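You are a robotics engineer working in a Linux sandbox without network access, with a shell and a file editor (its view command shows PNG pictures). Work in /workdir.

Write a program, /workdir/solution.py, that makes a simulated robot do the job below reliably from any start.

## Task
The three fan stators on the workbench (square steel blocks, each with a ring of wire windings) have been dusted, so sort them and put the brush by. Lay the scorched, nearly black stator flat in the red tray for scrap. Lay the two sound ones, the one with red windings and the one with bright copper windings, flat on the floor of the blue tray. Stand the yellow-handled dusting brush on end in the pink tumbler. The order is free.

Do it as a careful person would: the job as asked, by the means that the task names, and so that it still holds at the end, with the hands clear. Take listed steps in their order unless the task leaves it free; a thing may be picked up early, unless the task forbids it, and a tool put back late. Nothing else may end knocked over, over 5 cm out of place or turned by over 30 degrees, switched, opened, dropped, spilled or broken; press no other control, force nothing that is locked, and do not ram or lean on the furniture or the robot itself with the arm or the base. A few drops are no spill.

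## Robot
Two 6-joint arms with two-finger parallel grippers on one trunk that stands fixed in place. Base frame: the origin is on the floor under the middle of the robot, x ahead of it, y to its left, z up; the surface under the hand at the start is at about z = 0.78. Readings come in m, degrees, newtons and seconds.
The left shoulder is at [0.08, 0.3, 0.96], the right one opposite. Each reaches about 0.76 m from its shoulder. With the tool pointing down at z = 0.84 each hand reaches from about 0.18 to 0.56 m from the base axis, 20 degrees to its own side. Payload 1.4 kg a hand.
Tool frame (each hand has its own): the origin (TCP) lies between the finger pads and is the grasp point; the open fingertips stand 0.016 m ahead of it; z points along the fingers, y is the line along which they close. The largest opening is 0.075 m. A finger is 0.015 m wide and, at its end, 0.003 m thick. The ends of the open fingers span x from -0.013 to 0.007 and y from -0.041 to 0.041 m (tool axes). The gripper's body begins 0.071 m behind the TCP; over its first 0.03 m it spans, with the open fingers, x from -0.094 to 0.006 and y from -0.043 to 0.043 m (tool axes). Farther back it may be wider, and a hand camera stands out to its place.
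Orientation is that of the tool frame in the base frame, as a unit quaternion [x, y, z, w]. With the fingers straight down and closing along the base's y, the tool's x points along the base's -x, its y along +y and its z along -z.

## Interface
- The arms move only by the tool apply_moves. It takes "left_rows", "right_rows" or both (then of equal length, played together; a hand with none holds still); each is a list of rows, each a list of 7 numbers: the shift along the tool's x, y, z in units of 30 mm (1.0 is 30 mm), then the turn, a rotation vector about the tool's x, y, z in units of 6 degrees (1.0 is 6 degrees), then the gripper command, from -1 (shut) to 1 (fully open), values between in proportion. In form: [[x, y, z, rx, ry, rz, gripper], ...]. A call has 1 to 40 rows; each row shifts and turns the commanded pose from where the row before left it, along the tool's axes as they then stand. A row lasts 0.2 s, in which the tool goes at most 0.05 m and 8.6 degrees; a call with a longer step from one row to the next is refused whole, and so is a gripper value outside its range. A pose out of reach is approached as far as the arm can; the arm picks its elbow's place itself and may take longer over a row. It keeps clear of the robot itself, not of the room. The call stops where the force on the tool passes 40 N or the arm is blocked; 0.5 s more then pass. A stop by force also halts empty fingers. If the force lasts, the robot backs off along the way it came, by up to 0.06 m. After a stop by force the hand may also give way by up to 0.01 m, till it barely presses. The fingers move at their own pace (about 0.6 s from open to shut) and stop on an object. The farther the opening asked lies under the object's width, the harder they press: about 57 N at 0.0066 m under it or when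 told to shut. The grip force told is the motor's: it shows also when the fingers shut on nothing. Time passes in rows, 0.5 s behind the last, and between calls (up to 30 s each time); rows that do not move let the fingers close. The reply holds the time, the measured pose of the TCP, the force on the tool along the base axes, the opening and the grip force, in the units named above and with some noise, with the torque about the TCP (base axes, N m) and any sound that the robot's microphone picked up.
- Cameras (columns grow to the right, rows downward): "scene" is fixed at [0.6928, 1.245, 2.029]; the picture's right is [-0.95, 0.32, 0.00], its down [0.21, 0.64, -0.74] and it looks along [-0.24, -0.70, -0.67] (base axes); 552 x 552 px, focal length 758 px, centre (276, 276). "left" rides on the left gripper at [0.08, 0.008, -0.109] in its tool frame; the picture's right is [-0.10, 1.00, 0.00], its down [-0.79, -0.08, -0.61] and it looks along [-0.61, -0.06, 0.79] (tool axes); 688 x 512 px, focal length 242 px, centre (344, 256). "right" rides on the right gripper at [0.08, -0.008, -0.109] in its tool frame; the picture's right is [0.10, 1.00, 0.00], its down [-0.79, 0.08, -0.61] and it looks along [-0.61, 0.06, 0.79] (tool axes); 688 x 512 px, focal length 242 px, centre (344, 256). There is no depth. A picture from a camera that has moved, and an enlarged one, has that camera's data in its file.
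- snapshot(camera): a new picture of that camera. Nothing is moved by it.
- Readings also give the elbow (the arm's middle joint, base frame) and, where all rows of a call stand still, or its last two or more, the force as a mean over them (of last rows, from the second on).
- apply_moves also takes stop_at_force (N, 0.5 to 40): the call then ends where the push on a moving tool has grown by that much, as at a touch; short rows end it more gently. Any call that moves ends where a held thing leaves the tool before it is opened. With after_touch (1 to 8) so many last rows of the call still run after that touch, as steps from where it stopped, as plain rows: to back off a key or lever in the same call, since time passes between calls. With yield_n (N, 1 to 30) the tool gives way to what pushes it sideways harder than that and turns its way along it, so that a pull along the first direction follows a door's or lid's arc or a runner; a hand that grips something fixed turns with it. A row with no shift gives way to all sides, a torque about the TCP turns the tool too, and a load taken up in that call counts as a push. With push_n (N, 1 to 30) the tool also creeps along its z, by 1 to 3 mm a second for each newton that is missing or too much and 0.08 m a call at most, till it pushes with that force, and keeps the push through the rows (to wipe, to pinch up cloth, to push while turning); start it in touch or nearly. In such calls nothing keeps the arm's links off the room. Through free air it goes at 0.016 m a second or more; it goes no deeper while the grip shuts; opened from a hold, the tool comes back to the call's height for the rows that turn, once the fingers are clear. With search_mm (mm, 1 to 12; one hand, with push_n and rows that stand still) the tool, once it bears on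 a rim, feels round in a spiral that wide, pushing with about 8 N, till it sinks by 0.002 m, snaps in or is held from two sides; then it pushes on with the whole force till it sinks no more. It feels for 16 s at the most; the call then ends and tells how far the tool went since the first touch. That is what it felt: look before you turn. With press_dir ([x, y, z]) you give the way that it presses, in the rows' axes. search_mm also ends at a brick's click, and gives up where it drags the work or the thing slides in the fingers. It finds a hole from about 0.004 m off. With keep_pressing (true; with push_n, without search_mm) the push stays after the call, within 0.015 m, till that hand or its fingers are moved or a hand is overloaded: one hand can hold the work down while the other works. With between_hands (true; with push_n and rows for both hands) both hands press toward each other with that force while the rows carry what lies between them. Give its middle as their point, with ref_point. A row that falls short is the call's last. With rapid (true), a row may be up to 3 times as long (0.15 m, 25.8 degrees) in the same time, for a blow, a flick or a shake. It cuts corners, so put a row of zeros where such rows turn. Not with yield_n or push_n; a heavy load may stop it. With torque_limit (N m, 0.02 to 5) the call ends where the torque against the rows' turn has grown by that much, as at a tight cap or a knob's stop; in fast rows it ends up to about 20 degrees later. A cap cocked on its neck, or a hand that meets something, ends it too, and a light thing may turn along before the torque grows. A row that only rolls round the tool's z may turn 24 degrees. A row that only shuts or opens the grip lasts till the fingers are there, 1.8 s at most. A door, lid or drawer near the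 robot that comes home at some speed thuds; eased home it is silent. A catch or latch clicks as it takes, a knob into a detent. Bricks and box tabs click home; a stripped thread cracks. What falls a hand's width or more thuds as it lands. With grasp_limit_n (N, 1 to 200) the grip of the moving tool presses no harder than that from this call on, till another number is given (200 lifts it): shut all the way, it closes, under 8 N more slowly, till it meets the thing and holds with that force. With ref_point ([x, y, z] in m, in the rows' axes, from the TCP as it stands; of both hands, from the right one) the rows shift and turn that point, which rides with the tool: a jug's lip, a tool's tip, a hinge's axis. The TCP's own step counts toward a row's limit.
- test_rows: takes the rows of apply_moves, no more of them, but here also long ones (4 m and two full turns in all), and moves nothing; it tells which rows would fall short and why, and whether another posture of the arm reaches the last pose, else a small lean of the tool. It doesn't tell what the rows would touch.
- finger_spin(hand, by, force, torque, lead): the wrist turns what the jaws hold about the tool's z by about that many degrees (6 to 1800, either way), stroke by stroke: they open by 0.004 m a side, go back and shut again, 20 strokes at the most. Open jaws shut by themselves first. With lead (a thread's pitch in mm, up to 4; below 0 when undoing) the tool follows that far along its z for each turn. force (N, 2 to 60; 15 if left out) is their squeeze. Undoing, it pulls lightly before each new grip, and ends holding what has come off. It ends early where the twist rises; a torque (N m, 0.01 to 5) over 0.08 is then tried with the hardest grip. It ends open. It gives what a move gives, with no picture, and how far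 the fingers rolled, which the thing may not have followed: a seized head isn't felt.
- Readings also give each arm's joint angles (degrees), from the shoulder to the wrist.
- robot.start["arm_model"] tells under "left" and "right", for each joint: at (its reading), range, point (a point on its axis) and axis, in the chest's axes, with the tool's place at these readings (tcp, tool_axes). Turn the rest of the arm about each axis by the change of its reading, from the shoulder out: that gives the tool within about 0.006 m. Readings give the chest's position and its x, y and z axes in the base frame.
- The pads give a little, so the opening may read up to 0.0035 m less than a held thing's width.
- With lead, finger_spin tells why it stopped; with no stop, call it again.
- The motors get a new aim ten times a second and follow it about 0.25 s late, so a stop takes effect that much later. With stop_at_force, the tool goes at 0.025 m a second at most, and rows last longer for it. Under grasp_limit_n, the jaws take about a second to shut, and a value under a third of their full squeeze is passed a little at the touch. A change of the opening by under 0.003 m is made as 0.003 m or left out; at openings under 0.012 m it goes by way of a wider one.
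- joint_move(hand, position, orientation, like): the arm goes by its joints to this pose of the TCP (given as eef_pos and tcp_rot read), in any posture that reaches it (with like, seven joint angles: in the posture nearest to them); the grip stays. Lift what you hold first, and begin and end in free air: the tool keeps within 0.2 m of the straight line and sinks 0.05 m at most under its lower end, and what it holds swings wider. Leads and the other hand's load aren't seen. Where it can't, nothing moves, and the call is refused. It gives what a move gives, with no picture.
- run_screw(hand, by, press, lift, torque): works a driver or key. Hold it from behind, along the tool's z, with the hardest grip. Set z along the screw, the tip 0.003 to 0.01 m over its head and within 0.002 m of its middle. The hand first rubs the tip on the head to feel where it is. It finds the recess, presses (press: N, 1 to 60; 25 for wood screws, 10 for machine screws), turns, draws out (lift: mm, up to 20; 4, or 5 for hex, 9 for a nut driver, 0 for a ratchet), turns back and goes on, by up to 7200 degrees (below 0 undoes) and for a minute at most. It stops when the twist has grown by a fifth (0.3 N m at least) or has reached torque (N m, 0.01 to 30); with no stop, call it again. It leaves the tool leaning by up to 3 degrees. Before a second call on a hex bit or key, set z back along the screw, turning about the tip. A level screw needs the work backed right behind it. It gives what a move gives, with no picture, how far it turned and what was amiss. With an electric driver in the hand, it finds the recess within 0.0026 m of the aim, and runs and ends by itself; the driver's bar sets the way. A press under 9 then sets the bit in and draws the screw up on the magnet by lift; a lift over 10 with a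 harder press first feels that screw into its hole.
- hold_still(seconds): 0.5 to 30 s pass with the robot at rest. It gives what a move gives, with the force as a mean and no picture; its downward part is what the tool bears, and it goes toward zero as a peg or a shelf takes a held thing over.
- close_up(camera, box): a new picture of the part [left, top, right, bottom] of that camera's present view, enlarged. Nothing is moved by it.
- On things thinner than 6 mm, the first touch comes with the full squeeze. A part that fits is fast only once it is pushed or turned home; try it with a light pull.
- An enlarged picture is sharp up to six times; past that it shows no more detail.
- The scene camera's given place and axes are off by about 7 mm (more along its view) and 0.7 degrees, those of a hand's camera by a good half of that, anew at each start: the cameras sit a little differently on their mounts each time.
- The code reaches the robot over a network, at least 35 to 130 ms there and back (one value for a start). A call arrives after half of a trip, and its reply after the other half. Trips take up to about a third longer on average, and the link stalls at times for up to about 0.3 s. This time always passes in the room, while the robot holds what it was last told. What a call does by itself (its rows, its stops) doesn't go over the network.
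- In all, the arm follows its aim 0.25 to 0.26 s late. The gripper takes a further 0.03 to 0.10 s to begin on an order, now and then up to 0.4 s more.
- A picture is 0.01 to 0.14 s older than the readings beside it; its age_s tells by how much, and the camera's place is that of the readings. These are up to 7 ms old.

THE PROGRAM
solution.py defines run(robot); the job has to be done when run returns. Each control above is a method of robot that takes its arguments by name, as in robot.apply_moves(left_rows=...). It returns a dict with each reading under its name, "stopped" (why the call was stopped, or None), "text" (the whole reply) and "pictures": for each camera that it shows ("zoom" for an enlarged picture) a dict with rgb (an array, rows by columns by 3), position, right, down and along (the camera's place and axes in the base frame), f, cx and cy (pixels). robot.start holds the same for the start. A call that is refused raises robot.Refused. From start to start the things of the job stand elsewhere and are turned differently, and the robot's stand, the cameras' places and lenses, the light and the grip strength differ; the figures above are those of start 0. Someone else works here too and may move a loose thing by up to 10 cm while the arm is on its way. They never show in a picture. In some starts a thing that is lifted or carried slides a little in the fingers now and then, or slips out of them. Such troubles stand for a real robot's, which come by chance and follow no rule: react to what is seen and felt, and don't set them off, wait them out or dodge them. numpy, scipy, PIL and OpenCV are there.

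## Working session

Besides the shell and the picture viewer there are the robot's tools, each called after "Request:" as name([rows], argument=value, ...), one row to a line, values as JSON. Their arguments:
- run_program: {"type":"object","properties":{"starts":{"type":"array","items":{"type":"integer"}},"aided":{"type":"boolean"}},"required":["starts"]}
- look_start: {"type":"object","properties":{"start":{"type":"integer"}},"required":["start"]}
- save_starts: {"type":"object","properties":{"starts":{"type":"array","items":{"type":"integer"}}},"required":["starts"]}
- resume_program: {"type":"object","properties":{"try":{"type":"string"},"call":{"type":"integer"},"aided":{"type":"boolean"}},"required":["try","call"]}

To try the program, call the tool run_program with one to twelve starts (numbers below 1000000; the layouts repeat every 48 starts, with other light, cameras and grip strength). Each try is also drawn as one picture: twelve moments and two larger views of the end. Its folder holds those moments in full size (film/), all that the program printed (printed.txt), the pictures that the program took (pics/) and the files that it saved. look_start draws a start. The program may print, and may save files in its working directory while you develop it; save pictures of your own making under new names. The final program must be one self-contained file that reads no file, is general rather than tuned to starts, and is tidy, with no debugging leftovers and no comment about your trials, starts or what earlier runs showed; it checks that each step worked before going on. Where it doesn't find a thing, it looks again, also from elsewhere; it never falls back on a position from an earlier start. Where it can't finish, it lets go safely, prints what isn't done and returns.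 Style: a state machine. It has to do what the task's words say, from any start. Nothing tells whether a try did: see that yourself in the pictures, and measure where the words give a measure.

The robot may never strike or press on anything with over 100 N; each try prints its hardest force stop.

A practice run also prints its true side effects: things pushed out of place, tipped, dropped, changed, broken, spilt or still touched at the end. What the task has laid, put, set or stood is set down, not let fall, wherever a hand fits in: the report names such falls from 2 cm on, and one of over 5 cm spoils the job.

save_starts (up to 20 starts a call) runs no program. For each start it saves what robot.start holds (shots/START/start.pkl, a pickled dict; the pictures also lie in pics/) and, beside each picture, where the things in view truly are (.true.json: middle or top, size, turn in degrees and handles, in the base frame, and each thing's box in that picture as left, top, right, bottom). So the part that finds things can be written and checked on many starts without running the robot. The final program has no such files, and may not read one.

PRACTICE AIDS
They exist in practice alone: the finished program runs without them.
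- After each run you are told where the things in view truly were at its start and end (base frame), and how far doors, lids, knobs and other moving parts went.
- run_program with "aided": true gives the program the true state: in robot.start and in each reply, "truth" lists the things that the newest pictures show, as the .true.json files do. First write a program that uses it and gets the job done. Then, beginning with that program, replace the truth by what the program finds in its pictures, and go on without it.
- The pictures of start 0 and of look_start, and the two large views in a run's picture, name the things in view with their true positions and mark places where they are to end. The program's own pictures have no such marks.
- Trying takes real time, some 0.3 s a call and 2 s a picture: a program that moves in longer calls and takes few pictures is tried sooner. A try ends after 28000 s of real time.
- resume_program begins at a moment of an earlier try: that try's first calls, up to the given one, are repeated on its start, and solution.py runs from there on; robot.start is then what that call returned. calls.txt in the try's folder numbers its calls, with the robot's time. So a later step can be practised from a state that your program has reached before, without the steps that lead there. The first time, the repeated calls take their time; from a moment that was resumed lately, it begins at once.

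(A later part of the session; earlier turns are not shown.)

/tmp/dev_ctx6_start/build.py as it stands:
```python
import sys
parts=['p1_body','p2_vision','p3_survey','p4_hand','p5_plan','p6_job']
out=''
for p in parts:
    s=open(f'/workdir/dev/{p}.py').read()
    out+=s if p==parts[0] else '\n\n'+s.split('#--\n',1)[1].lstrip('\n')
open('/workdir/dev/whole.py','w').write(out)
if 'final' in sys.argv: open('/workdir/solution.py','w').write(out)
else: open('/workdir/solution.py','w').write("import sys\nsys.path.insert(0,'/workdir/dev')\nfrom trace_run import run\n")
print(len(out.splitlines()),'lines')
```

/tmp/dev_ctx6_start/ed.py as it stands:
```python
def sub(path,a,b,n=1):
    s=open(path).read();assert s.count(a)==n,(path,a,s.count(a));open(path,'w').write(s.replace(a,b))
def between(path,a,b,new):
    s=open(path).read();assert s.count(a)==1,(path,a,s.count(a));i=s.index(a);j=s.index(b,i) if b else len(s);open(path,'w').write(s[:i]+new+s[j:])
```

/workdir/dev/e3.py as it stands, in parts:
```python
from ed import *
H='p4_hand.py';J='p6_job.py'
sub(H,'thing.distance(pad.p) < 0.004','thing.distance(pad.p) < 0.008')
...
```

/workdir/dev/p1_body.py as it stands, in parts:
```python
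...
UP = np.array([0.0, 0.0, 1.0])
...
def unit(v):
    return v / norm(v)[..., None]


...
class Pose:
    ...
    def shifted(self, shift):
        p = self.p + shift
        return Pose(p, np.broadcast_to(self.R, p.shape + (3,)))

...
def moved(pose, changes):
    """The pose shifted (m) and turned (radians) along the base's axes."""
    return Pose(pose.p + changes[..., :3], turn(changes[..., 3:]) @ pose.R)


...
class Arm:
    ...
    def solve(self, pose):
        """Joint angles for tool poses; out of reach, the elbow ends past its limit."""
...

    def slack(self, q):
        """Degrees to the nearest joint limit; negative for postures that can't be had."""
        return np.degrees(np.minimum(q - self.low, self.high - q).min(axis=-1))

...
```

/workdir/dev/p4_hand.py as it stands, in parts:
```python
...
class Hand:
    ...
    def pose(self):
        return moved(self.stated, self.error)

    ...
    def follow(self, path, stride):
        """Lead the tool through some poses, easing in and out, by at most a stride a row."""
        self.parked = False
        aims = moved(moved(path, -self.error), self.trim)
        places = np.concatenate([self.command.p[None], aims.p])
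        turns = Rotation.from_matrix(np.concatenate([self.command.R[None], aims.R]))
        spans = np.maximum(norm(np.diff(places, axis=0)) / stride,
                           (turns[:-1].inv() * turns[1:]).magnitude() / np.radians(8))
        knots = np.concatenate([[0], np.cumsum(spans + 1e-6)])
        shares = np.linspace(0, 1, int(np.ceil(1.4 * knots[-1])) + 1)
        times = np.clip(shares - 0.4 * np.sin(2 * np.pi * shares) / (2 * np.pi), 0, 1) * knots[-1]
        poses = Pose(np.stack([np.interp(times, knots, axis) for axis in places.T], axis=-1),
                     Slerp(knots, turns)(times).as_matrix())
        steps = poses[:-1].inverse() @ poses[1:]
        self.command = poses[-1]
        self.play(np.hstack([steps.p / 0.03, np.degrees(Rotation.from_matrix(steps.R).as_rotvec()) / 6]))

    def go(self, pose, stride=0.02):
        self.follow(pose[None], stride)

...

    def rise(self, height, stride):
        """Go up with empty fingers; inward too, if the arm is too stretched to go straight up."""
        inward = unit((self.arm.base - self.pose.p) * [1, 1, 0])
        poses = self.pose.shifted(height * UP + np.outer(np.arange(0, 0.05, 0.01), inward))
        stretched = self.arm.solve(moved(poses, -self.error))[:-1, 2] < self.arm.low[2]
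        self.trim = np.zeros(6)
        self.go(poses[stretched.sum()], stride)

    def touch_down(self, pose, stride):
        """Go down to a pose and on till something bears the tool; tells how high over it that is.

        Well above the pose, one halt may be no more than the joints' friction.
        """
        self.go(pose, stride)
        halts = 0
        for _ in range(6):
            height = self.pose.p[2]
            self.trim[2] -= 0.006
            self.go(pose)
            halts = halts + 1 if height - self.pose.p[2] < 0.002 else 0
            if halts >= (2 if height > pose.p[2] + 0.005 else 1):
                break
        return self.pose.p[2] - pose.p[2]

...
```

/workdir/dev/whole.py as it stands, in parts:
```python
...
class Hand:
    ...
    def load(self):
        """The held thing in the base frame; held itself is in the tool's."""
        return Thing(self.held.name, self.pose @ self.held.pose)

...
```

Request:
run_program(starts=[134,181,240,241,242,243,244,245,246,247,248,249], aided=true)

```text
start 134: the program ran to its end; ended at 320 s after 280 calls; force stops 0; side effects: none; picture: runs/027_start134/film.png
truly, at the start (base frame, m): scorched fan stator middle [0.424, 0.045, 0.802], turned 115.0 degrees; red tray top [0.393, 0.238, 0.783], turned 43.0 degrees; red fan stator middle [0.593, -0.212, 0.799], turned 102.0 degrees; blue tray top [0.385, -0.272, 0.783], turned -131.0 degrees; copper fan stator middle [0.562, -0.091, 0.804], turned -20.0 degrees; yellow dusting brush middle [0.36, -0.085, 0.785], turned 175.0 degrees; pink tumbler middle [0.648, 0.043, 0.829], turned 130.0 degrees; blue tray middle [0.385, -0.272, 0.794], turned -131.0 degrees; red tray middle [0.393, 0.238, 0.805], turned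 43.0 degrees; stator bolt middle [0.567, 0.3, 0.783], turned -130.0 degrees; fan rotor middle [0.617, 0.201, 0.796], turned -70.0 degrees; stator bolt middle [0.635, 0.333, 0.783], turned -60.0 degrees; fan regulator board middle [0.63, -0.425, 0.788], turned -86.0 degrees; fan capacitor middle [0.6, 0.49, 0.787], turned -30.0 degrees; hank of copper wire middle [0.765, -0.195, 0.786], turned -80.0 degrees; hank of burnt wire middle [0.795, -0.275, 0.786], turned -80.0 degrees
truly, at the end (base frame, m): scorched fan stator middle [0.401, 0.247, 0.805], turned 133.0 degrees; red tray top [0.393, 0.238, 0.783], turned 43.0 degrees; red fan stator middle [0.419, -0.244, 0.802], turned 138.0 degrees; copper fan stator middle [0.356, -0.3, 0.806], turned 50.0 degrees; yellow dusting brush middle [0.636, 0.031, 0.862], turned -135.0 degrees; pink tumbler middle [0.649, 0.044, 0.829], turned 130.0 degrees
truly, parts that move: test key slides from 0 (shut) to 2 (open) mm: -0 at the start, -0 to -0 on the way, -0 at the end; tester power key slides from 0 (shut) to 2 (open) mm: -0 at the start, -0 to -0 on the way, -0 at the end; bench scale tare button slides from 0 (shut) to 2 (open) mm: -0 at the start, -0 to -0 on the way, -0 at the end; bottom right small parts cabinet drawer slides from 0 (shut) to 125 (open) mm: 0 at the start, 0 to 0 on the way, 0 at the end; third right small parts cabinet drawer slides from 0 (shut) to 125 (open) mm: 0 at the start, 0 to 0 on the way, 0 at the end
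Stopped in LIFT: Stopped('stopped in row 7 (right hand): the held thing left the tool; the commanded pose is now the measured one')
All done.
calls 280 t 315.7 real 289 tries {'scorched stator': 1, 'red stator': 1, 'copper stator': 1, 'brush': 4}

start 181: the program ran to its end; ended at 442 s after 368 calls; force stops 0; side effects: none; picture: runs/027_start181/film.png
truly, at the start (base frame, m): scorched fan stator middle [0.435, 0.163, 0.802], turned 13.0 degrees; red tray top [0.492, 0.326, 0.783], turned 38.0 degrees; red fan stator middle [0.685, -0.065, 0.799], turned 52.0 degrees; blue tray top [0.502, -0.17, 0.783], turned -27.0 degrees; copper fan stator middle [0.653, 0.08, 0.804], turned -10.0 degrees; yellow dusting brush middle [0.476, 0.089, 0.785], turned -177.0 degrees; pink tumbler middle [0.671, 0.177, 0.829], turned 171.0 degrees; red tray middle [0.492, 0.326, 0.805], turned 38.0 degrees; blue tray middle [0.502, -0.17, 0.794], turned -27.0 degrees; stator bolt middle [0.667, 0.45, 0.783], turned -130.0 degrees; fan rotor middle [0.717, 0.351, 0.796], turned -70.0 degrees; fan regulator board middle [0.73, -0.275, 0.788], turned -86.0 degrees; stator bolt middle [0.735, 0.483, 0.783], turned -60.0 degrees; stator bolt middle [0.713, 0.547, 0.783], turned 20.0 degrees
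truly, at the end (base frame, m): scorched fan stator middle [0.488, 0.329, 0.805], turned 82.0 degrees; red tray top [0.492, 0.326, 0.783], turned 37.0 degrees; red fan stator middle [0.54, -0.187, 0.802], turned -27.0 degrees; blue tray top [0.502, -0.17, 0.783], turned -27.0 degrees; copper fan stator middle [0.464, -0.153, 0.806], turned -28.0 degrees; yellow dusting brush middle [0.655, 0.173, 0.862], turned -162.0 degrees; pink tumbler middle [0.673, 0.176, 0.829], turned 171.0 degrees
truly, parts that move: test key slides from 0 (shut) to 2 (open) mm: -0 at the start, -0 to -0 on the way, -0 at the end; tester power key slides from 0 (shut) to 2 (open) mm: -0 at the start, -0 to -0 on the way, -0 at the end; bench scale tare button slides from 0 (shut) to 2 (open) mm: -0 at the start, -0 to -0 on the way, -0 at the end
Stopped in RECOVER: Stopped('stopped in row 11 (right hand): the arm was blocked; the commanded pose is now the measured one')
All done.
calls 368 t 437.8 real 379 tries {'scorched stator': 2, 'brush': 2, 'copper stator': 2, 'red stator': 4}

start 240: the program ran to its end; ended at 202 s after 169 calls; force stops 0; side effects: none; picture: runs/027_start240/film.png
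truly, at the start (base frame, m): scorched fan stator middle [0.282, 0.1, 0.802], turned 95.0 degrees; red tray top [0.392, 0.32, 0.783], turned -19.0 degrees; red fan stator middle [0.474, -0.136, 0.799], turned 117.0 degrees; blue tray top [0.333, -0.278, 0.783], turned -178.0 degrees; copper fan stator middle [0.516, -0.028, 0.804], turned -141.0 degrees; yellow dusting brush middle [0.388, -0.1, 0.785], turned -86.0 degrees; pink tumbler middle [0.496, 0.123, 0.829], turned -73.0 degrees; red tray middle [0.392, 0.32, 0.805], turned -19.0 degrees; blue tray middle [0.333, -0.278, 0.794], turned -178.0 degrees; stator bolt middle [0.517, 0.35, 0.783], turned -130.0 degrees; fan rotor middle [0.567, 0.251, 0.796], turned -70.0 degrees; fan regulator board middle [0.58, -0.375, 0.788], turned -86.0 degrees; fan capacitor middle [0.55, 0.54, 0.787], turned -30.0 degrees; hank of copper wire middle [0.715, -0.145, 0.786], turned -80.0 degrees; hank of burnt wire middle [0.745, -0.225, 0.786], turned -80.0 degrees; lead of the bench iron middle [0.725, -0.449, 0.786]
truly, at the end (base frame, m): scorched fan stator middle [0.393, 0.318, 0.805], turned 160.0 degrees; red tray top [0.392, 0.32, 0.783], turned -20.0 degrees; red fan stator middle [0.374, -0.28, 0.802], turned -179.0 degrees; blue tray top [0.333, -0.278, 0.783], turned -178.0 degrees; copper fan stator middle [0.294, -0.278, 0.806], turned -179.0 degrees; yellow dusting brush middle [0.5, 0.124, 0.864], turned 71.0 degrees; pink tumbler middle [0.496, 0.123, 0.829], turned -73.0 degrees; red tray middle [0.392, 0.32, 0.805], turned -20.0 degrees; blue tray middle [0.333, -0.278, 0.794], turned -178.0 degrees
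truly, parts that move: bench scale tare button slides from 0 (shut) to 2 (open) mm: -0 at the start, -0 to -0 on the way, -0 at the end; test key slides from 0 (shut) to 2 (open) mm: -0 at the start, -0 to -0 on the way, -0 at the end
All done.
calls 169 t 197.8 real 198 tries {'scorched stator': 1, 'red stator': 1, 'copper stator': 1, 'brush': 1}

start 241: the program ran to its end; ended at 199 s after 186 calls; force stops 0; side effects: none; picture: runs/027_start241/film.png
truly, at the start (base frame, m): scorched fan stator middle [0.337, 0.067, 0.802], turned -135.0 degrees; red tray top [0.388, 0.266, 0.783], turned -66.0 degrees; red fan stator middle [0.541, -0.166, 0.799], turned -50.0 degrees; blue tray top [0.348, -0.242, 0.783], turned 100.0 degrees; copper fan stator middle [0.572, 0.017, 0.804], turned 103.0 degrees; yellow dusting brush middle [0.328, -0.06, 0.785], turned 0.0 degrees; pink tumbler middle [0.553, 0.134, 0.829], turned 103.0 degrees; red tray middle [0.388, 0.266, 0.805], turned -66.0 degrees; blue tray middle [0.348, -0.242, 0.794], turned 100.0 degrees; stator bolt middle [0.517, 0.35, 0.783], turned -130.0 degrees; fan rotor middle [0.567, 0.251, 0.796], turned -70.0 degrees; fan regulator board middle [0.58, -0.375, 0.788], turned -86.0 degrees; fan capacitor middle [0.55, 0.54, 0.787], turned -30.0 degrees; hank of copper wire middle [0.715, -0.145, 0.786], turned -80.0 degrees; hank of burnt wire middle [0.745, -0.225, 0.786], turned -80.0 degrees; lead of the bench iron middle [0.725, -0.449, 0.786]
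truly, at the end (base frame, m): scorched fan stator middle [0.388, 0.268, 0.805], turned -157.0 degrees; red tray top [0.388, 0.266, 0.783], turned -66.0 degrees; red fan stator middle [0.345, -0.21, 0.802], turned 10.0 degrees; blue tray top [0.348, -0.242, 0.783], turned 100.0 degrees; copper fan stator middle [0.356, -0.283, 0.806], turned 9.0 degrees; yellow dusting brush middle [0.536, 0.129, 0.862], turned -168.0 degrees; pink tumbler middle [0.553, 0.134, 0.829], turned 103.0 degrees; blue tray middle [0.348, -0.242, 0.794], turned 100.0 degrees; red tray middle [0.388, 0.266, 0.805], turned -66.0 degrees
truly, parts that move: bench scale tare button slides from 0 (shut) to 2 (open) mm: -0 at the start, -0 to -0 on the way, -0 at the end; test key slides from 0 (shut) to 2 (open) mm: -0 at the start, -0 to -0 on the way, -0 at the end; tester power key slides from 0 (shut) to 2 (open) mm: -0 at the start, -0 to -0 on the way, -0 at the end
All done.
calls 186 t 195.7 real 203 tries {'scorched stator': 1, 'red stator': 1, 'brush': 1, 'copper stator': 1}

start 242: the program ran to its end; ended at 213 s after 184 calls; force stops 0; side effects: none; picture: runs/027_start242/film.png
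truly, at the start (base frame, m): scorched fan stator middle [0.348, -0.047, 0.802], turned -64.0 degrees; red tray top [0.387, 0.26, 0.783], turned 34.0 degrees; red fan stator middle [0.627, -0.253, 0.799], turned 136.0 degrees; blue tray top [0.385, -0.352, 0.783], turned 170.0 degrees; copper fan stator middle [0.614, -0.136, 0.804], turned 113.0 degrees; yellow dusting brush middle [0.386, -0.167, 0.785], turned 10.0 degrees; pink tumbler middle [0.491, -0.035, 0.829], turned -114.0 degrees; red tray middle [0.387, 0.26, 0.805], turned 34.0 degrees; blue tray middle [0.385, -0.352, 0.794], turned 170.0 degrees; stator bolt middle [0.567, 0.3, 0.783], turned -130.0 degrees; fan rotor middle [0.617, 0.201, 0.796], turned -70.0 degrees; stator bolt middle [0.635, 0.333, 0.783], turned -60.0 degrees; fan regulator board middle [0.63, -0.425, 0.788], turned -86.0 degrees; fan capacitor middle [0.6, 0.49, 0.787], turned -30.0 degrees; hank of copper wire middle [0.765, -0.195, 0.786], turned -80.0 degrees; hank of burnt wire middle [0.795, -0.275, 0.786], turned -80.0 degrees
truly, at the end (base frame, m): scorched fan stator middle [0.391, 0.261, 0.805], turned 35.0 degrees; red tray top [0.387, 0.26, 0.783], turned 33.0 degrees; red fan stator middle [0.424, -0.357, 0.802], turned 79.0 degrees; blue tray top [0.385, -0.352, 0.783], turned 170.0 degrees; copper fan stator middle [0.351, -0.346, 0.806], turned 84.0 degrees; yellow dusting brush middle [0.483, -0.044, 0.863], turned -139.0 degrees; pink tumbler middle [0.492, -0.034, 0.829], turned -114.0 degrees; blue tray middle [0.385, -0.352, 0.794], turned 170.0 degrees; red tray middle [0.387, 0.26, 0.805], turned 33.0 degrees
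truly, parts that move: test key slides from 0 (shut) to 2 (open) mm: -0 at the start, -0 to -0 on the way, -0 at the end; bench scale tare button slides from 0 (shut) to 2 (open) mm: -0 at the start, -0 to -0 on the way, -0 at the end; tester power key slides from 0 (shut) to 2 (open) mm: -0 at the start, -0 to -0 on the way, -0 at the end
All done.
calls 184 t 208.1 real 210 tries {'scorched stator': 1, 'red stator': 1, 'copper stator': 1, 'brush': 1}

start 243: the program ran to its end; ended at 195 s after 182 calls; force stops 0; side effects: none; picture: runs/027_start243/film.png
truly, at the start (base frame, m): scorched fan stator middle [0.417, 0.078, 0.802], turned 105.0 degrees; red tray top [0.484, 0.355, 0.783], turned -98.0 degrees; red fan stator middle [0.604, -0.202, 0.799], turned 144.0 degrees; blue tray top [0.417, -0.231, 0.783], turned -84.0 degrees; copper fan stator middle [0.571, -0.098, 0.804], turned -13.0 degrees; yellow dusting brush middle [0.495, 0.032, 0.785], turned -84.0 degrees; pink tumbler middle [0.603, 0.046, 0.829], turned 11.0 degrees; blue tray middle [0.417, -0.231, 0.794], turned -84.0 degrees; red tray middle [0.484, 0.355, 0.805], turned -98.0 degrees; stator bolt middle [0.617, 0.35, 0.783], turned -130.0 degrees; fan rotor middle [0.667, 0.251, 0.796], turned -70.0 degrees; fan regulator board middle [0.68, -0.375, 0.788], turned -86.0 degrees
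truly, at the end (base frame, m): scorched fan stator middle [0.484, 0.352, 0.805], turned 171.0 degrees; red tray top [0.484, 0.355, 0.783], turned -98.0 degrees; red fan stator middle [0.417, -0.192, 0.802], turned -174.0 degrees; blue tray top [0.417, -0.231, 0.783], turned -84.0 degrees; copper fan stator middle [0.42, -0.273, 0.806], turned -87.0 degrees; yellow dusting brush middle [0.618, 0.039, 0.86], turned -73.0 degrees; pink tumbler middle [0.603, 0.046, 0.829], turned 10.0 degrees
truly, parts that move: test key slides from 0 (shut) to 2 (open) mm: -0 at the start, -0 to -0 on the way, -0 at the end; tester power key slides from 0 (shut) to 2 (open) mm: -0 at the start, -0 to -0 on the way, -0 at the end; bench scale tare button slides from 0 (shut) to 2 (open) mm: -0 at the start, -0 to -0 on the way, -0 at the end
All done.
calls 182 t 190.7 real 204 tries {'scorched stator': 1, 'red stator': 1, 'copper stator': 1, 'brush': 1}

start 244: the program ran to its end; ended at 207 s after 198 calls; force stops 0; side effects: none; picture: runs/027_start244/film.png
truly, at the start (base frame, m): scorched fan stator middle [0.414, 0.036, 0.802], turned -1.0 degrees; red tray top [0.428, 0.27, 0.783], turned 84.0 degrees; red fan stator middle [0.572, -0.128, 0.799], turned -97.0 degrees; blue tray top [0.413, -0.413, 0.783], turned 90.0 degrees; copper fan stator middle [0.55, -0.001, 0.804], turned 92.0 degrees; yellow dusting brush middle [0.412, -0.11, 0.785], turned 73.0 degrees; pink tumbler middle [0.623, 0.089, 0.829], turned 71.0 degrees; red tray middle [0.428, 0.27, 0.805], turned 84.0 degrees; blue tray middle [0.413, -0.413, 0.794], turned 90.0 degrees; stator bolt middle [0.617, 0.3, 0.783], turned -130.0 degrees; fan rotor middle [0.667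, 0.201, 0.796], turned -70.0 degrees; stator bolt middle [0.663, 0.397, 0.783], turned 20.0 degrees; stator bolt middle [0.685, 0.333, 0.783], turned -60.0 degrees; fan regulator board middle [0.68, -0.425, 0.788], turned -86.0 degrees; hank of copper wire middle [0.815, -0.195, 0.786], turned -80.0 degrees
truly, at the end (base frame, m): scorched fan stator middle [0.426, 0.264, 0.805], turned -6.0 degrees; red tray top [0.428, 0.27, 0.783], turned 84.0 degrees; red fan stator middle [0.406, -0.448, 0.802], turned -180.0 degrees; blue tray top [0.413, -0.413, 0.783], turned 90.0 degrees; copper fan stator middle [0.414, -0.374, 0.806], turned -1.0 degrees; yellow dusting brush middle [0.615, 0.076, 0.862], turned -133.0 degrees; pink tumbler middle [0.625, 0.091, 0.829], turned 71.0 degrees; blue tray middle [0.413, -0.413, 0.794], turned 90.0 degrees
truly, parts that move: test key slides from 0 (shut) to 2 (open) mm: -0 at the start, -0 to -0 on the way, -0 at the end; tester power key slides from 0 (shut) to 2 (open) mm: -0 at the start, -0 to -0 on the way, -0 at the end; bench scale tare button slides from 0 (shut) to 2 (open) mm: -0 at the start, -0 to -0 on the way, -0 at the end
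All done.
calls 198 t 203.3 real 209 tries {'scorched stator': 1, 'red stator': 1, 'copper stator': 1, 'brush': 1}

start 245: the program ran to its end; ended at 194 s after 191 calls; force stops 0; side effects: none; picture: runs/027_start245/film.png
truly, at the start (base frame, m): scorched fan stator middle [0.42, 0.135, 0.802], turned -135.0 degrees; red tray top [0.416, 0.296, 0.783], turned -134.0 degrees; red fan stator middle [0.528, -0.094, 0.799], turned -56.0 degrees; blue tray top [0.425, -0.325, 0.783], turned -178.0 degrees; copper fan stator middle [0.627, -0.07, 0.804], turned 34.0 degrees; yellow dusting brush middle [0.402, -0.043, 0.785], turned 43.0 degrees; pink tumbler middle [0.632, 0.109, 0.829], turned -18.0 degrees; red tray middle [0.416, 0.296, 0.805], turned -134.0 degrees; blue tray middle [0.425, -0.325, 0.794], turned -178.0 degrees; stator bolt middle [0.567, 0.35, 0.783], turned -130.0 degrees; fan rotor middle [0.617, 0.251, 0.796], turned -70.0 degrees; fan regulator board middle [0.63, -0.375, 0.788], turned -86.0 degrees; fan capacitor middle [0.6, 0.54, 0.787], turned -30.0 degrees; hank of copper wire middle [0.765, -0.145, 0.786], turned -80.0 degrees; lead of the bench iron middle [0.775, -0.449, 0.786]; hank of burnt wire middle [0.795, -0.225, 0.786], turned -80.0 degrees
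truly, at the end (base frame, m): scorched fan stator middle [0.418, 0.292, 0.805], turned -134.0 degrees; red tray top [0.416, 0.296, 0.783], turned -134.0 degrees; red fan stator middle [0.453, -0.324, 0.802], turned -86.0 degrees; blue tray top [0.425, -0.325, 0.783], turned -178.0 degrees; copper fan stator middle [0.372, -0.329, 0.806], turned 2.0 degrees; yellow dusting brush middle [0.646, 0.108, 0.858], turned -30.0 degrees; pink tumbler middle [0.634, 0.11, 0.829], turned -19.0 degrees; blue tray middle [0.425, -0.325, 0.794], turned -178.0 degrees; red tray middle [0.416, 0.296, 0.805], turned -134.0 degrees
truly, parts that move: test key slides from 0 (shut) to 2 (open) mm: -0 at the start, -0 to -0 on the way, -0 at the end; tester power key slides from 0 (shut) to 2 (open) mm: -0 at the start, -0 to -0 on the way, -0 at the end; bench scale tare button slides from 0 (shut) to 2 (open) mm: -0 at the start, -0 to -0 on the way, -0 at the end; bottom right small parts cabinet drawer slides from 0 (shut) to 125 (open) mm: 0 at the start, 0 to 0 on the way, 0 at the end
All done.
calls 191 t 189.7 real 198 tries {'scorched stator': 1, 'red stator': 1, 'copper stator': 1, 'brush': 1}

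start 246: the program ran to its end; ended at 207 s after 179 calls; force stops 0; side effects: none; picture: runs/027_start246/film.png
truly, at the start (base frame, m): scorched fan stator middle [0.347, 0.056, 0.802], turned 91.0 degrees; red tray top [0.489, 0.176, 0.783], turned -4.0 degrees; red fan stator middle [0.578, -0.245, 0.799], turned -44.0 degrees; blue tray top [0.395, -0.262, 0.783], turned 59.0 degrees; copper fan stator middle [0.592, -0.075, 0.804], turned 35.0 degrees; yellow dusting brush middle [0.378, -0.11, 0.785], turned 0.0 degrees; pink tumbler middle [0.452, 0.026, 0.829], turned 125.0 degrees; blue tray middle [0.395, -0.262, 0.794], turned 59.0 degrees; red tray middle [0.489, 0.176, 0.805], turned -4.0 degrees; stator bolt middle [0.567, 0.3, 0.783], turned -130.0 degrees; fan rotor middle [0.617, 0.201, 0.796], turned -70.0 degrees; stator bolt middle [0.635, 0.333, 0.783], turned -60.0 degrees; fan regulator board middle [0.63, -0.425, 0.788], turned -86.0 degrees; fan capacitor middle [0.6, 0.49, 0.787], turned -30.0 degrees; hank of copper wire middle [0.765, -0.195, 0.786], turned -80.0 degrees; hank of burnt wire middle [0.795, -0.275, 0.786], turned -80.0 degrees
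truly, at the end (base frame, m): scorched fan stator middle [0.491, 0.179, 0.805], turned 130.0 degrees; red tray top [0.489, 0.176, 0.783], turned -4.0 degrees; red fan stator middle [0.417, -0.227, 0.802], turned -29.0 degrees; blue tray top [0.395, -0.262, 0.783], turned 59.0 degrees; copper fan stator middle [0.368, -0.297, 0.806], turned 60.0 degrees; yellow dusting brush middle [0.437, 0.028, 0.864], turned 161.0 degrees; pink tumbler middle [0.452, 0.026, 0.829], turned 125.0 degrees; blue tray middle [0.395, -0.262, 0.794], turned 59.0 degrees
truly, parts that move: test key slides from 0 (shut) to 2 (open) mm: -0 at the start, -0 to -0 on the way, -0 at the end; station power key slides from 0 (shut) to 2 (open) mm: -0 at the start, -0 to -0 on the way, -0 at the end; bench scale tare button slides from 0 (shut) to 2 (open) mm: -0 at the start, -0 to -0 on the way, -0 at the end; tester power key slides from 0 (shut) to 2 (open) mm: -0 at the start, -0 to -0 on the way, -0 at the end
All done.
calls 179 t 202.7 real 200 tries {'scorched stator': 1, 'red stator': 1, 'copper stator': 1, 'brush': 1}

start 247: the program ran to its end; ended at 199 s after 184 calls; force stops 0; side effects: none; picture: runs/027_start247/film.png
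truly, at the start (base frame, m): scorched fan stator middle [0.282, 0.05, 0.802], turned 61.0 degrees; red tray top [0.335, 0.235, 0.783], turned -46.0 degrees; red fan stator middle [0.557, -0.204, 0.799], turned 15.0 degrees; blue tray top [0.357, -0.198, 0.783], turned 17.0 degrees; copper fan stator middle [0.534, -0.093, 0.804], turned -111.0 degrees; yellow dusting brush middle [0.344, -0.025, 0.785], turned 178.0 degrees; pink tumbler middle [0.527, 0.038, 0.829], turned 18.0 degrees; red tray middle [0.335, 0.235, 0.805], turned -46.0 degrees; blue tray middle [0.357, -0.198, 0.794], turned 17.0 degrees; stator bolt middle [0.517, 0.35, 0.783], turned -130.0 degrees; fan rotor middle [0.567, 0.251, 0.796], turned -70.0 degrees; fan regulator board middle [0.58, -0.375, 0.788], turned -86.0 degrees; fan capacitor middle [0.55, 0.54, 0.787], turned -30.0 degrees; hank of copper wire middle [0.715, -0.145, 0.786], turned -80.0 degrees; hank of burnt wire middle [0.745, -0.225, 0.786], turned -80.0 degrees; lead of the bench iron middle [0.725, -0.449, 0.786]
truly, at the end (base frame, m): scorched fan stator middle [0.334, 0.241, 0.805], turned 133.0 degrees; red tray top [0.335, 0.235, 0.783], turned -46.0 degrees; red fan stator middle [0.396, -0.187, 0.802], turned 21.0 degrees; copper fan stator middle [0.316, -0.211, 0.806], turned -74.0 degrees; yellow dusting brush middle [0.532, 0.025, 0.859], turned -103.0 degrees; pink tumbler middle [0.529, 0.038, 0.829], turned 18.0 degrees; red tray middle [0.335, 0.235, 0.805], turned -46.0 degrees
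truly, parts that move: bench scale tare button slides from 0 (shut) to 2 (open) mm: -0 at the start, -0 to -0 on the way, -0 at the end; test key slides from 0 (shut) to 2 (open) mm: -0 at the start, -0 to -0 on the way, -0 at the end; tester power key slides from 0 (shut) to 2 (open) mm: -0 at the start, -0 to -0 on the way, -0 at the end; station power key slides from 0 (shut) to 2 (open) mm: -0 at the start, -0 to -0 on the way, -0 at the end
All done.
calls 184 t 193.4 real 197 tries {'scorched stator': 1, 'red stator': 1, 'copper stator': 1, 'brush': 1}

start 248: the program ran to its end; ended at 238 s after 207 calls; force stops 0; side effects: none; picture: runs/027_start248/film.png
truly, at the start (base frame, m): scorched fan stator middle [0.402, 0.041, 0.802], turned -156.0 degrees; red tray top [0.486, 0.277, 0.783], turned 108.0 degrees; red fan stator middle [0.554, -0.134, 0.799], turned 106.0 degrees; blue tray top [0.46, -0.322, 0.783], turned 20.0 degrees; copper fan stator middle [0.675, -0.042, 0.804], turned 110.0 degrees; yellow dusting brush middle [0.42, -0.068, 0.785], turned -9.0 degrees; pink tumbler middle [0.503, 0.068, 0.829], turned -107.0 degrees; blue tray middle [0.46, -0.322, 0.794], turned 20.0 degrees; red tray middle [0.486, 0.277, 0.805], turned 108.0 degrees; stator bolt middle [0.617, 0.35, 0.783], turned -130.0 degrees; fan rotor middle [0.667, 0.251, 0.796], turned -70.0 degrees; fan regulator board middle [0.68, -0.375, 0.788], turned -86.0 degrees; fan capacitor middle [0.65, 0.54, 0.787], turned -30.0 degrees
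truly, at the end (base frame, m): scorched fan stator middle [0.49, 0.278, 0.805], turned -115.0 degrees; red tray top [0.486, 0.277, 0.783], turned 108.0 degrees; red fan stator middle [0.494, -0.31, 0.802], turned 112.0 degrees; blue tray top [0.46, -0.322, 0.783], turned 20.0 degrees; copper fan stator middle [0.428, -0.339, 0.806], turned 110.0 degrees; yellow dusting brush middle [0.517, 0.065, 0.859], turned 17.0 degrees; pink tumbler middle [0.504, 0.069, 0.829], turned -107.0 degrees
truly, parts that move: test key slides from 0 (shut) to 2 (open) mm: -0 at the start, -0 to -0 on the way, -0 at the end; tester power key slides from 0 (shut) to 2 (open) mm: -0 at the start, -0 to -0 on the way, -0 at the end
Stopped in LIFT: Stopped('stopped in row 8 (right hand): the held thing left the tool; the commanded pose is now the measured one')
All done.
calls 207 t 233.6 real 231 tries {'scorched stator': 1, 'red stator': 1, 'brush': 1, 'copper stator': 2}

start 249: the program ran to its end; ended at 198 s after 181 calls; force stops 0; side effects: none; picture: runs/027_start249/film.png
truly, at the start (base frame, m): scorched fan stator middle [0.394, 0.042, 0.802], turned 46.0 degrees; red tray top [0.344, 0.361, 0.783], turned 102.0 degrees; red fan stator middle [0.56, -0.118, 0.799], turned -171.0 degrees; blue tray top [0.329, -0.341, 0.783], turned 92.0 degrees; copper fan stator middle [0.532, -0.029, 0.804], turned -111.0 degrees; yellow dusting brush middle [0.311, -0.057, 0.785], turned -5.0 degrees; pink tumbler middle [0.571, 0.101, 0.829], turned 48.0 degrees; red tray middle [0.344, 0.361, 0.805], turned 102.0 degrees; blue tray middle [0.329, -0.341, 0.794], turned 92.0 degrees; stator bolt middle [0.517, 0.35, 0.783], turned -130.0 degrees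; fan rotor middle [0.567, 0.251, 0.796], turned -70.0 degrees; fan regulator board middle [0.58, -0.375, 0.788], turned -86.0 degrees; stator bolt middle [0.585, 0.383, 0.783], turned -60.0 degrees; stator bolt middle [0.563, 0.447, 0.783], turned 20.0 degrees; fan capacitor middle [0.55, 0.54, 0.787], turned -30.0 degrees; hank of copper wire middle [0.715, -0.145, 0.786], turned -80.0 degrees
truly, at the end (base frame, m): scorched fan stator middle [0.341, 0.369, 0.805], turned 102.0 degrees; red tray top [0.344, 0.361, 0.783], turned 102.0 degrees; red fan stator middle [0.329, -0.3, 0.802], turned 92.0 degrees; blue tray top [0.329, -0.341, 0.783], turned 92.0 degrees; copper fan stator middle [0.328, -0.375, 0.806], turned 91.0 degrees; yellow dusting brush middle [0.56, 0.095, 0.859], turned -179.0 degrees; pink tumbler middle [0.571, 0.101, 0.829], turned 48.0 degrees; red tray middle [0.344, 0.361, 0.805], turned 102.0 degrees; blue tray middle [0.329, -0.341, 0.794], turned 92.0 degrees
truly, parts that move: bench scale tare button slides from 0 (shut) to 2 (open) mm: -0 at the start, -0 to -0 on the way, -0 at the end; test key slides from 0 (shut) to 2 (open) mm: -0 at the start, -0 to -0 on the way, -0 at the end; tester power key slides from 0 (shut) to 2 (open) mm: -0 at the start, -0 to -0 on the way, -0 at the end
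All done.
calls 181 t 194.6 real 200 tries {'scorched stator': 1, 'copper stator': 1, 'red stator': 1, 'brush': 1}
```

```bash
cd /workdir/dev; python3 brief.py '027*'; cd ../runs/027_start181; grep -n "blocked" trace.txt; python3 - <<'E'
import pickle,numpy as np
for f in pickle.load(open('forces.pkl','rb')):
    if 225<=f[0]<=330 and f[1]!='survey': print(f[0],f[1],np.round(f[2]),np.round(f[3]))
E
```

```text
== 027_start134

13 scorched l 0.5 5  to red | g618 36fit:scorched0.0 sF[-4,-8,-3] 43fit:scorched0.0 sF[-5,-7,-3] t-1/-6 REL[5,10,0]
60 red r 1.3 25  to blue | g603 sT[1,-6,-2] sT[-1,-3,1] t3/-6 REL[6,3,2]
105 copper r 0.9 35  to blue | g618 sT[-1,-6,-2] sT[-1,-8,-1] t2/-6 REL[0,8,3]
152 brush r 1.9 0 [36,0,11]  to None | 158fit:brush0.08 158sightF:brush 158REC
168 brush r 1.9 0 [36,0,11]  to None | t1/-14 g252 sT[-2,-6,-4] t0/-12 REL[1,7,5]
204 brush r 0.5 -10 [39,0,12]  to tumbler | t5/-12 g252 220<STOP stopped in row 7 (right hand): the held thing left the tool; the > 220REC
231 brush r 1.7 -10 [39,0,12]  to tumbler | t3/-13 g252 sT[1,-1,0] t-8/-21 REL[2,3,-9]
== 027_start181

14 scorched l 0.5 5  to red | 18fit:scorched0.1 18sightF:scorched 18REC
30 scorched l 1.4 25  to red | g619 sT[1,-2,2] t1/-6 REL[-5,1,0]
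70 brush l 1.9 5 [37,0,11]  to None | t0/-11 g248 sT[0,5,-3] t-2/-12 REL[1,-5,1]
104 brush l 0.4 -10 [39,0,12]  to tumbler | t3/-11 g248 sT[4,7,-5] t-14/-25 REL[-2,-6,-9]
153 copper l 5.3 50 [-14,-4,25] DRAG [-32,-32] to None | g t-5/-24
181 copper l 3.3 45  to blue | g619 sT[1,2,-1] t-2/-6 REL[-3,-3,1]
226 red r 8.9 55 [-13,-8,19] DRAG [-116,31] to None | 236settleF[2,-1,-28][-2,3,-1] 236REC 237<STOP stopped in row 11 (right hand): the arm was blocked; the commande> 237REC
250 red r 9.0 55 [-13,-8,19] DRAG [-116,31] to None | g t1/-28
281 red r 3.4 40 [-9,-9,22] DRAG [-58,16] to None | g t-13/-38
316 red r 1.3 30  to blue | g598 sT[3,2,-1] sT[0,1,0] t1/-6 REL[2,-2,2]
== 027_start240

13 scorched l 0.5 0  to red | g619 sT[1,2,1] t2/-6 REL[-1,-2,2]
49 red r 0.8 0  to blue | g6 68fit:red0.09 sF[0,1,0] t1/-6 REL[1,-3,1]
85 copper r 1.2 25  to blue | g624 sT[-2,-3,-3] t-4/-6 REL[1,1,1]
124 brush r 0.6 -5 [37,0,11]  to tumbler | t0/-10 g252 sT[0,-2,1] t-8/-17 REL[4,1,-9]
== 027_start241

16 scorched l 0.5 0  to red | g617 36fit:scorched0.0 sF[0,-1,-4] t-4/-6 REL[1,2,0]
55 red r 1.0 20  to blue | g599 75fit:red0.16 sF[-5,7,-1] t-1/-6 REL[4,-7,1]
94 brush r 0.4 -5 [37,0,11]  to tumbler | t4/-12 g251 110load[7,0,3][0,0,0]gap0.0251 116load[7,-1,3][0,0,0]gap0.0251 sT[3,-1,7] t-3/-18 REL[-1,4,-9]
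143 copper r 2.7 40  to blue | g625 165fit:copper0.15 sF[-4,1,-1] t-2/-6 REL[1,-2,1]
== 027_start242

13 scorched l 0.5 0  to red | g622 sT[-4,0,-1] t-1/-6 REL[4,0,1]
52 red r 1.8 40  to blue | g597 sT[0,-5,4] sT[0,-2,1] t0/-6 REL[0,5,1]
94 copper r 1.3 35  to blue | g62 108load[-2,0,0][4,7,4]gap0.062 111load[-2,0,0][4,7,4]gap0.062 sT[0,-2,-1] t-4/-12 REL[7,1,1]
136 brush r 0.6 -5 [37,0,11]  to tumbler | t1/-12 g25 sT[0,-2,0] t-11/-24 REL[4,0,-9]
== 027_start243

13 scorched l 0.5 0  to red | g619 30fit:scorched0.0 sF[-2,5,-2] t-3/-6 REL[-1,-4,1]
48 red r 1.7 35  to blue | g598 sT[-2,-2,-4] t1/-6 REL[3,2,1]
90 copper r 1.1 35  to blue | g624 108load[2,-2,6][-1,-9,0]gap0.0619 sT[2,-1,1] 113load[2,-2,6][-1,-9,0]gap0.0619 sT[2,-1,2] t2/-6 REL[-2,-1,1]
134 brush r 1.5 -15 [40,0,12]  to tumbler | t4/-14 g252 146load[-5,-2,12][0,-7,-1]gap0.0247 151load[-6,-1,12][0,-7,0]gap0.0247 sT[-2,-5,-6] t-15/-32 REL[6,8,-9]
== 027_start244

13 scorched l 0.5 5  to red | g617 sT[0,4,-2] sT[0,2,-4] t-3/-6 REL[-4,-5,1]
59 red r 1.3 30  to blue | g6 84fit:red0.04 sF[0,-7,-3] t-2/-6 REL[-6,7,1]
101 copper r 2.0 40  to blue | g621 sT[1,-2,1] t1/-6 REL[1,2,0]
146 brush r 0.6 -5 [37,0,11]  to tumbler | t3/-12 g253 sT[3,9,-6] t-16/-34 REL[0,-7,-9]
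== 027_start245

15 scorched l 0.5 0  to red | g619 37fit:scorched0.02 sF[-6,-4,-2] t-3/-6 REL[4,3,1]
54 red r 1.0 20  to blue | g602 76fit:red0.27 sF[8,-5,1] t1/-6 REL[-10,2,0]
93 copper r 2.4 45  to blue | g622 sT[0,-1,0] sT[-5,-3,-2] sT[-3,-2,-1] t-3/-6 REL[4,1,0]
141 brush r 1.5 5 [35,0,11]  to tumbler | t1/-12 g252 156load[7,1,-1][1,0,3]gap0.0252 161load[7,1,-1][1,0,2]gap0.0252 sT[0,-6,-2] t-10/-24 REL[5,6,-8] 191found7s:brubr[1,-10]tilt69
== 027_start246

14 scorched l 1.1 30  to red | g62 sT[-3,8,-1] t-1/-6 REL[1,-4,1]
51 red r 1.3 25  to blue | g601 sT[-3,6,-4] t-4/-6 REL[-1,-5,2]
93 copper r 1.3 40  to blue | g62 sT[4,6,1] t0/-6 REL[-7,-6,1]
132 brush r 1.9 -5 [37,0,11]  to tumbler | t3/-6 g254 146load[1,-2,7][0,-1,-1]gap0.0254 151load[1,1,7][0,-1,-1]gap0.0248 sT[7,11,6] t-3/-14 REL[-5,-9,-9]
== 027_start247

14 scorched l 0.5 0  to red | g62 sT[1,-1,2] t1/-6 REL[-1,5,1]
49 red r 1.1 20  to blue | g601 sT[-1,3,0] t1/-6 REL[1,-1,1]
89 copper r 1.0 25  to blue | g62 sT[-2,1,0] t0/-6 REL[-2,-2,1]
132 brush l 2.8 20 [41,0,12]  to tumbler | t1/-12 g251 sT[-5,-4,-3] t-13/-25 REL[10,6,-8]
== 027_start248

13 scorched l 1.0 30  to red | g619 sT[-2,4,0] t0/-6 REL[3,-2,1]
48 red r 1.2 25  to blue | g602 sT[1,4,-1] t-2/-6 REL[-4,-5,0]
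90 brush r 1.3 5 [35,0,11]  to tumbler | t0/-16 g248 sT[1,3,0] t-9/-18 REL[2,-1,-8] 136found7s:brubr[1,16]tilt87
136 copper r 4.3 50 [-16,0,4]  to blue | g619 147<STOP stopped in row 8 (right hand): the held thing left the tool; the > 147REC
161 copper r 4.3 50  to blue | g623 sT[0,5,1] t-2/-12 REL[6,-6,0]
== 027_start249

14 scorched l 0.5 0  to red | g617 29fit:red0.05 31fit:scorched0.0 sF[3,-6,-3] 35fit:red0.15 37fit:scorched0.0 sF[2,-6,-2] t-2/-6 REL[-5,7,1]
55 copper r 1.8 35  to blue | g621 sT[0,-5,-5] t-4/-6 REL[-3,8,1]
91 red r 1.3 25  to blue | g602 sT[-3,0,-1] t-1/-6 REL[2,1,0]
131 brush r 0.4 -10 [39,0,12]  to tumbler | t1/-12 g25 sT[2,0,-1] t-10/-27 REL[3,1,-9]
195:237 294.1   STOP stopped in row 11 (right hand): the arm was blocked; the commanded pose is now the measured one
227 approach [-3. -3.  0.] [ 27.  62.   0.  45.  24. 118.  22.]
229 approach [-5. -3.  0.] [ 27.  62.   0.  45.  24. 118.  22.]
231 approach [-4. -2. -0.] [ 27.  78.   0.  19.  40. 119.  24.]
232 approach [ 8.  4. -2.] [ 27.  78.   0.  20.  39. 119.  24.]
233 approach [ 2.  0. -0.] [ 27.  79.   0.  16.  40. 119.  24.]
234 approach [ 2.  1. -2.] [ 27.  79.   0.  19.  40. 119.  24.]
235 approach [ 5.  1. -2.] [ 27.  79.   0.  19.  40. 119.  24.]
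236 approach [-3. -2.  4.] [ 27.  78.   0.  16.  40. 120.  24.]
237 recover [-7. -4. -3.] [ 27.  39.   0.  79.  12. 116.  20.]
238 recover [-2. -1. -3.] [ 27.  37.   0.  68.  24. 116.  20.]
251 approach [7. 3. 2.] [ 27.  63.   0.  41.  25. 118.  22.]
252 approach [-1.  0.  1.] [ 27.  63.   0.  41.  25. 118.  22.]
253 approach [6. 3. 2.] [ 27.  62.   0.  44.  23. 118.  22.]
255 approach [-2.  0.  2.] [ 26.  68.   0.  42.  22. 117.  23.]
256 approach [-1.  0.  1.] [ 26.  68.   0.  43.  22. 117.  23.]
258 approach [-2. -0.  1.] [ 26.  74.   0.  33.  28. 118.  25.]
259 approach [-0.  1. -2.] [ 26.  70.   0.  42.  22. 118.  24.]
260 approach [ 4.  2. -1.] [ 26.  70.   0.  38.  24. 118.  24.]
261 approach [ 6.  3. -0.] [ 26.  69.   0.  40.  23. 118.  24.]
262 drag [-9. -5. -2.] [ 26.  70.   0.  40.  24. 118.  24.]
263 drag [-3. -1.  1.] [ 26.  71.   0.  42.  19. 118.  24.]
264 drag [-6. -2.  2.] [ 26.  71.   0.  43.  17. 118.  24.]
265 drag [-5. -2.  2.] [ 26.  72.   0.  43.  16. 118.  24.]
266 drag [ 0. -0.  2.] [ 26.  72.   0.  43.  16. 118.  24.]
267 drag [3. 1. 1.] [ 26.  73.   0.  43.  15. 118.  24.]
268 drag [ 2. -2.  3.] [ 34.  52.   0.  84.  -6. 126.  30.]
269 drag [-2. -1. -2.] [ 34.  46.   0.  79.   5. 126.  30.]
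282 approach [-10.  -7.  -1.] [ 29.  48.   0.  61.  32. 104.  17.]
283 approach [-6. -4. -1.] [ 29.  48.   0.  61.  32. 104.  17.]
284 approach [3. 1. 1.] [ 29.  49.   0.  60.  32. 104.  17.]
286 approach [2. 1. 2.] [ 29.  56.   0.  56.  33. 105.  20.]
287 approach [2. 0. 2.] [ 29.  56.   0.  58.  33. 105.  20.]
288 approach [0. 1. 1.] [ 29.  56.   0.  58.  33. 105.  20.]
290 approach [-7. -3. -2.] [ 28.  56.   0.  58.  34. 105.  20.]
291 approach [7. 4. 1.] [ 28.  56.   0.  57.  34. 105.  20.]
292 approach [-3. -3. -0.] [ 28.  55.   0.  58.  33. 105.  20.]
293 approach [-1. -2. -2.] [ 28.  55.   0.  58.  34. 105.  20.]
294 approach [-1.  0. -2.] [ 28.  56.   0.  57.  34. 105.  20.]
295 drag [5. 3. 0.] [ 28.  55.   0.  57.  34. 105.  20.]
296 drag [-2. -2.  2.] [ 28.  56.   0.  60.  28. 105.  20.]
297 drag [-0. -1.  2.] [ 28.  56.   0.  61.  27. 105.  20.]
298 drag [-0. -0.  3.] [ 28.  57.   0.  61.  27. 105.  20.]
299 drag [6. 2. 2.] [ 28.  58.   0.  62.  25. 105.  20.]
300 drag [4. 2. 1.] [ 28.  58.   0.  62.  24. 105.  20.]
301 drag [-0.  0.  3.] [ 28.  59.   0.  62.  24. 105.  20.]
302 drag [1. 0. 1.] [ 28.  59.   0.  62.  22. 105.  20.]
303 drag [ 3. -1.  2.] [ 32.  51.   0.  80.  12. 109.  24.]
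304 drag [ 4.  3. -3.] [ 32.  46.   0.  73.  24. 109.  24.]
317 approach [-6. -4.  1.] [ 27.  53.   0.  51.  46.  78. -22.]
318 approach [-6. -3. -2.] [ 27.  53.   0.  51.  46.  78. -22.]
319 approach [-5. -2.  0.] [ 27.  53.   0.  54.  45.  77. -23.]
321 approach [-12.  -6.  -1.] [ 27.  62.   0.  45.  50.  78. -22.]
322 approach [-1. -0.  1.] [ 27.  62.   0.  44.  51.  78. -21.]
324 approach [-2. -0.  1.] [ 26.  66.   0.  37.  57.  79. -20.]
325 approach [-5. -2. -2.] [ 27.  64.   0.  42.  53.  79. -20.]
326 approach [-4. -1. -2.] [ 27.  64.   0.  42.  53.  79. -20.]
327 approach [-6. -3. -3.] [ 27.  64.   0.  40.  54.  79. -21.]
328 grasp [-3. -0.  0.] [ 27.  64.   0.  46.  47.  79. -21.]
329 grasp [ 1. -0.  2.] [ 27.  64.   0.  48.  45.  79. -21.]
330 grasp [-10.  -5.   1.] [ 27.  66.   0.  47.  47.  78. -21.]
```

```bash
cd /workdir/dev; python3 - <<'E'
from ed import *
sub('p1_body.py','''    def slack(self, q):''','''    def within_reach(self, poses):
        """The poses, drawn in where they would stretch the arm so straight that it locks."""
        step = 0.002 * unit((self.base - poses.p) * [1, 1, 0])
        for _ in range(40):
            stretched = self.solve(poses)[..., 2:3] < np.radians(29)
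            if not stretched.any():
                break
            poses = poses.shifted(step * stretched)
        return poses

    def slack(self, q):''')
sub('p4_hand.py','aims = moved(moved(path, -self.error), self.trim)','aims = self.arm.within_reach(moved(moved(path, -self.error), self.trim))')
between('p4_hand.py','    def rise(self, height, stride):','    def touch_down','''    def rise(self, height, stride):
        """Go up with empty fingers."""
        self.trim = np.zeros(6)
        self.go(self.pose.shifted(height * UP), stride)

''')
E
python3 build.py; python3 - <<'E'
import pickle,glob,numpy as np,collections
c=collections.Counter()
for d in glob.glob('/workdir/runs/02[457]*/forces.pkl'):
    for f in pickle.load(open(d,'rb')):
        if f[3][3]<32: c[(d.split('/')[-2],f[1])]+=1
print(c)
E
```

```text
1855 lines
Counter({('025_start181', 'approach'): 10, ('027_start181', 'approach'): 6, ('025_start181', 'recover'): 2, ('025_start188', 'recover'): 1})
```

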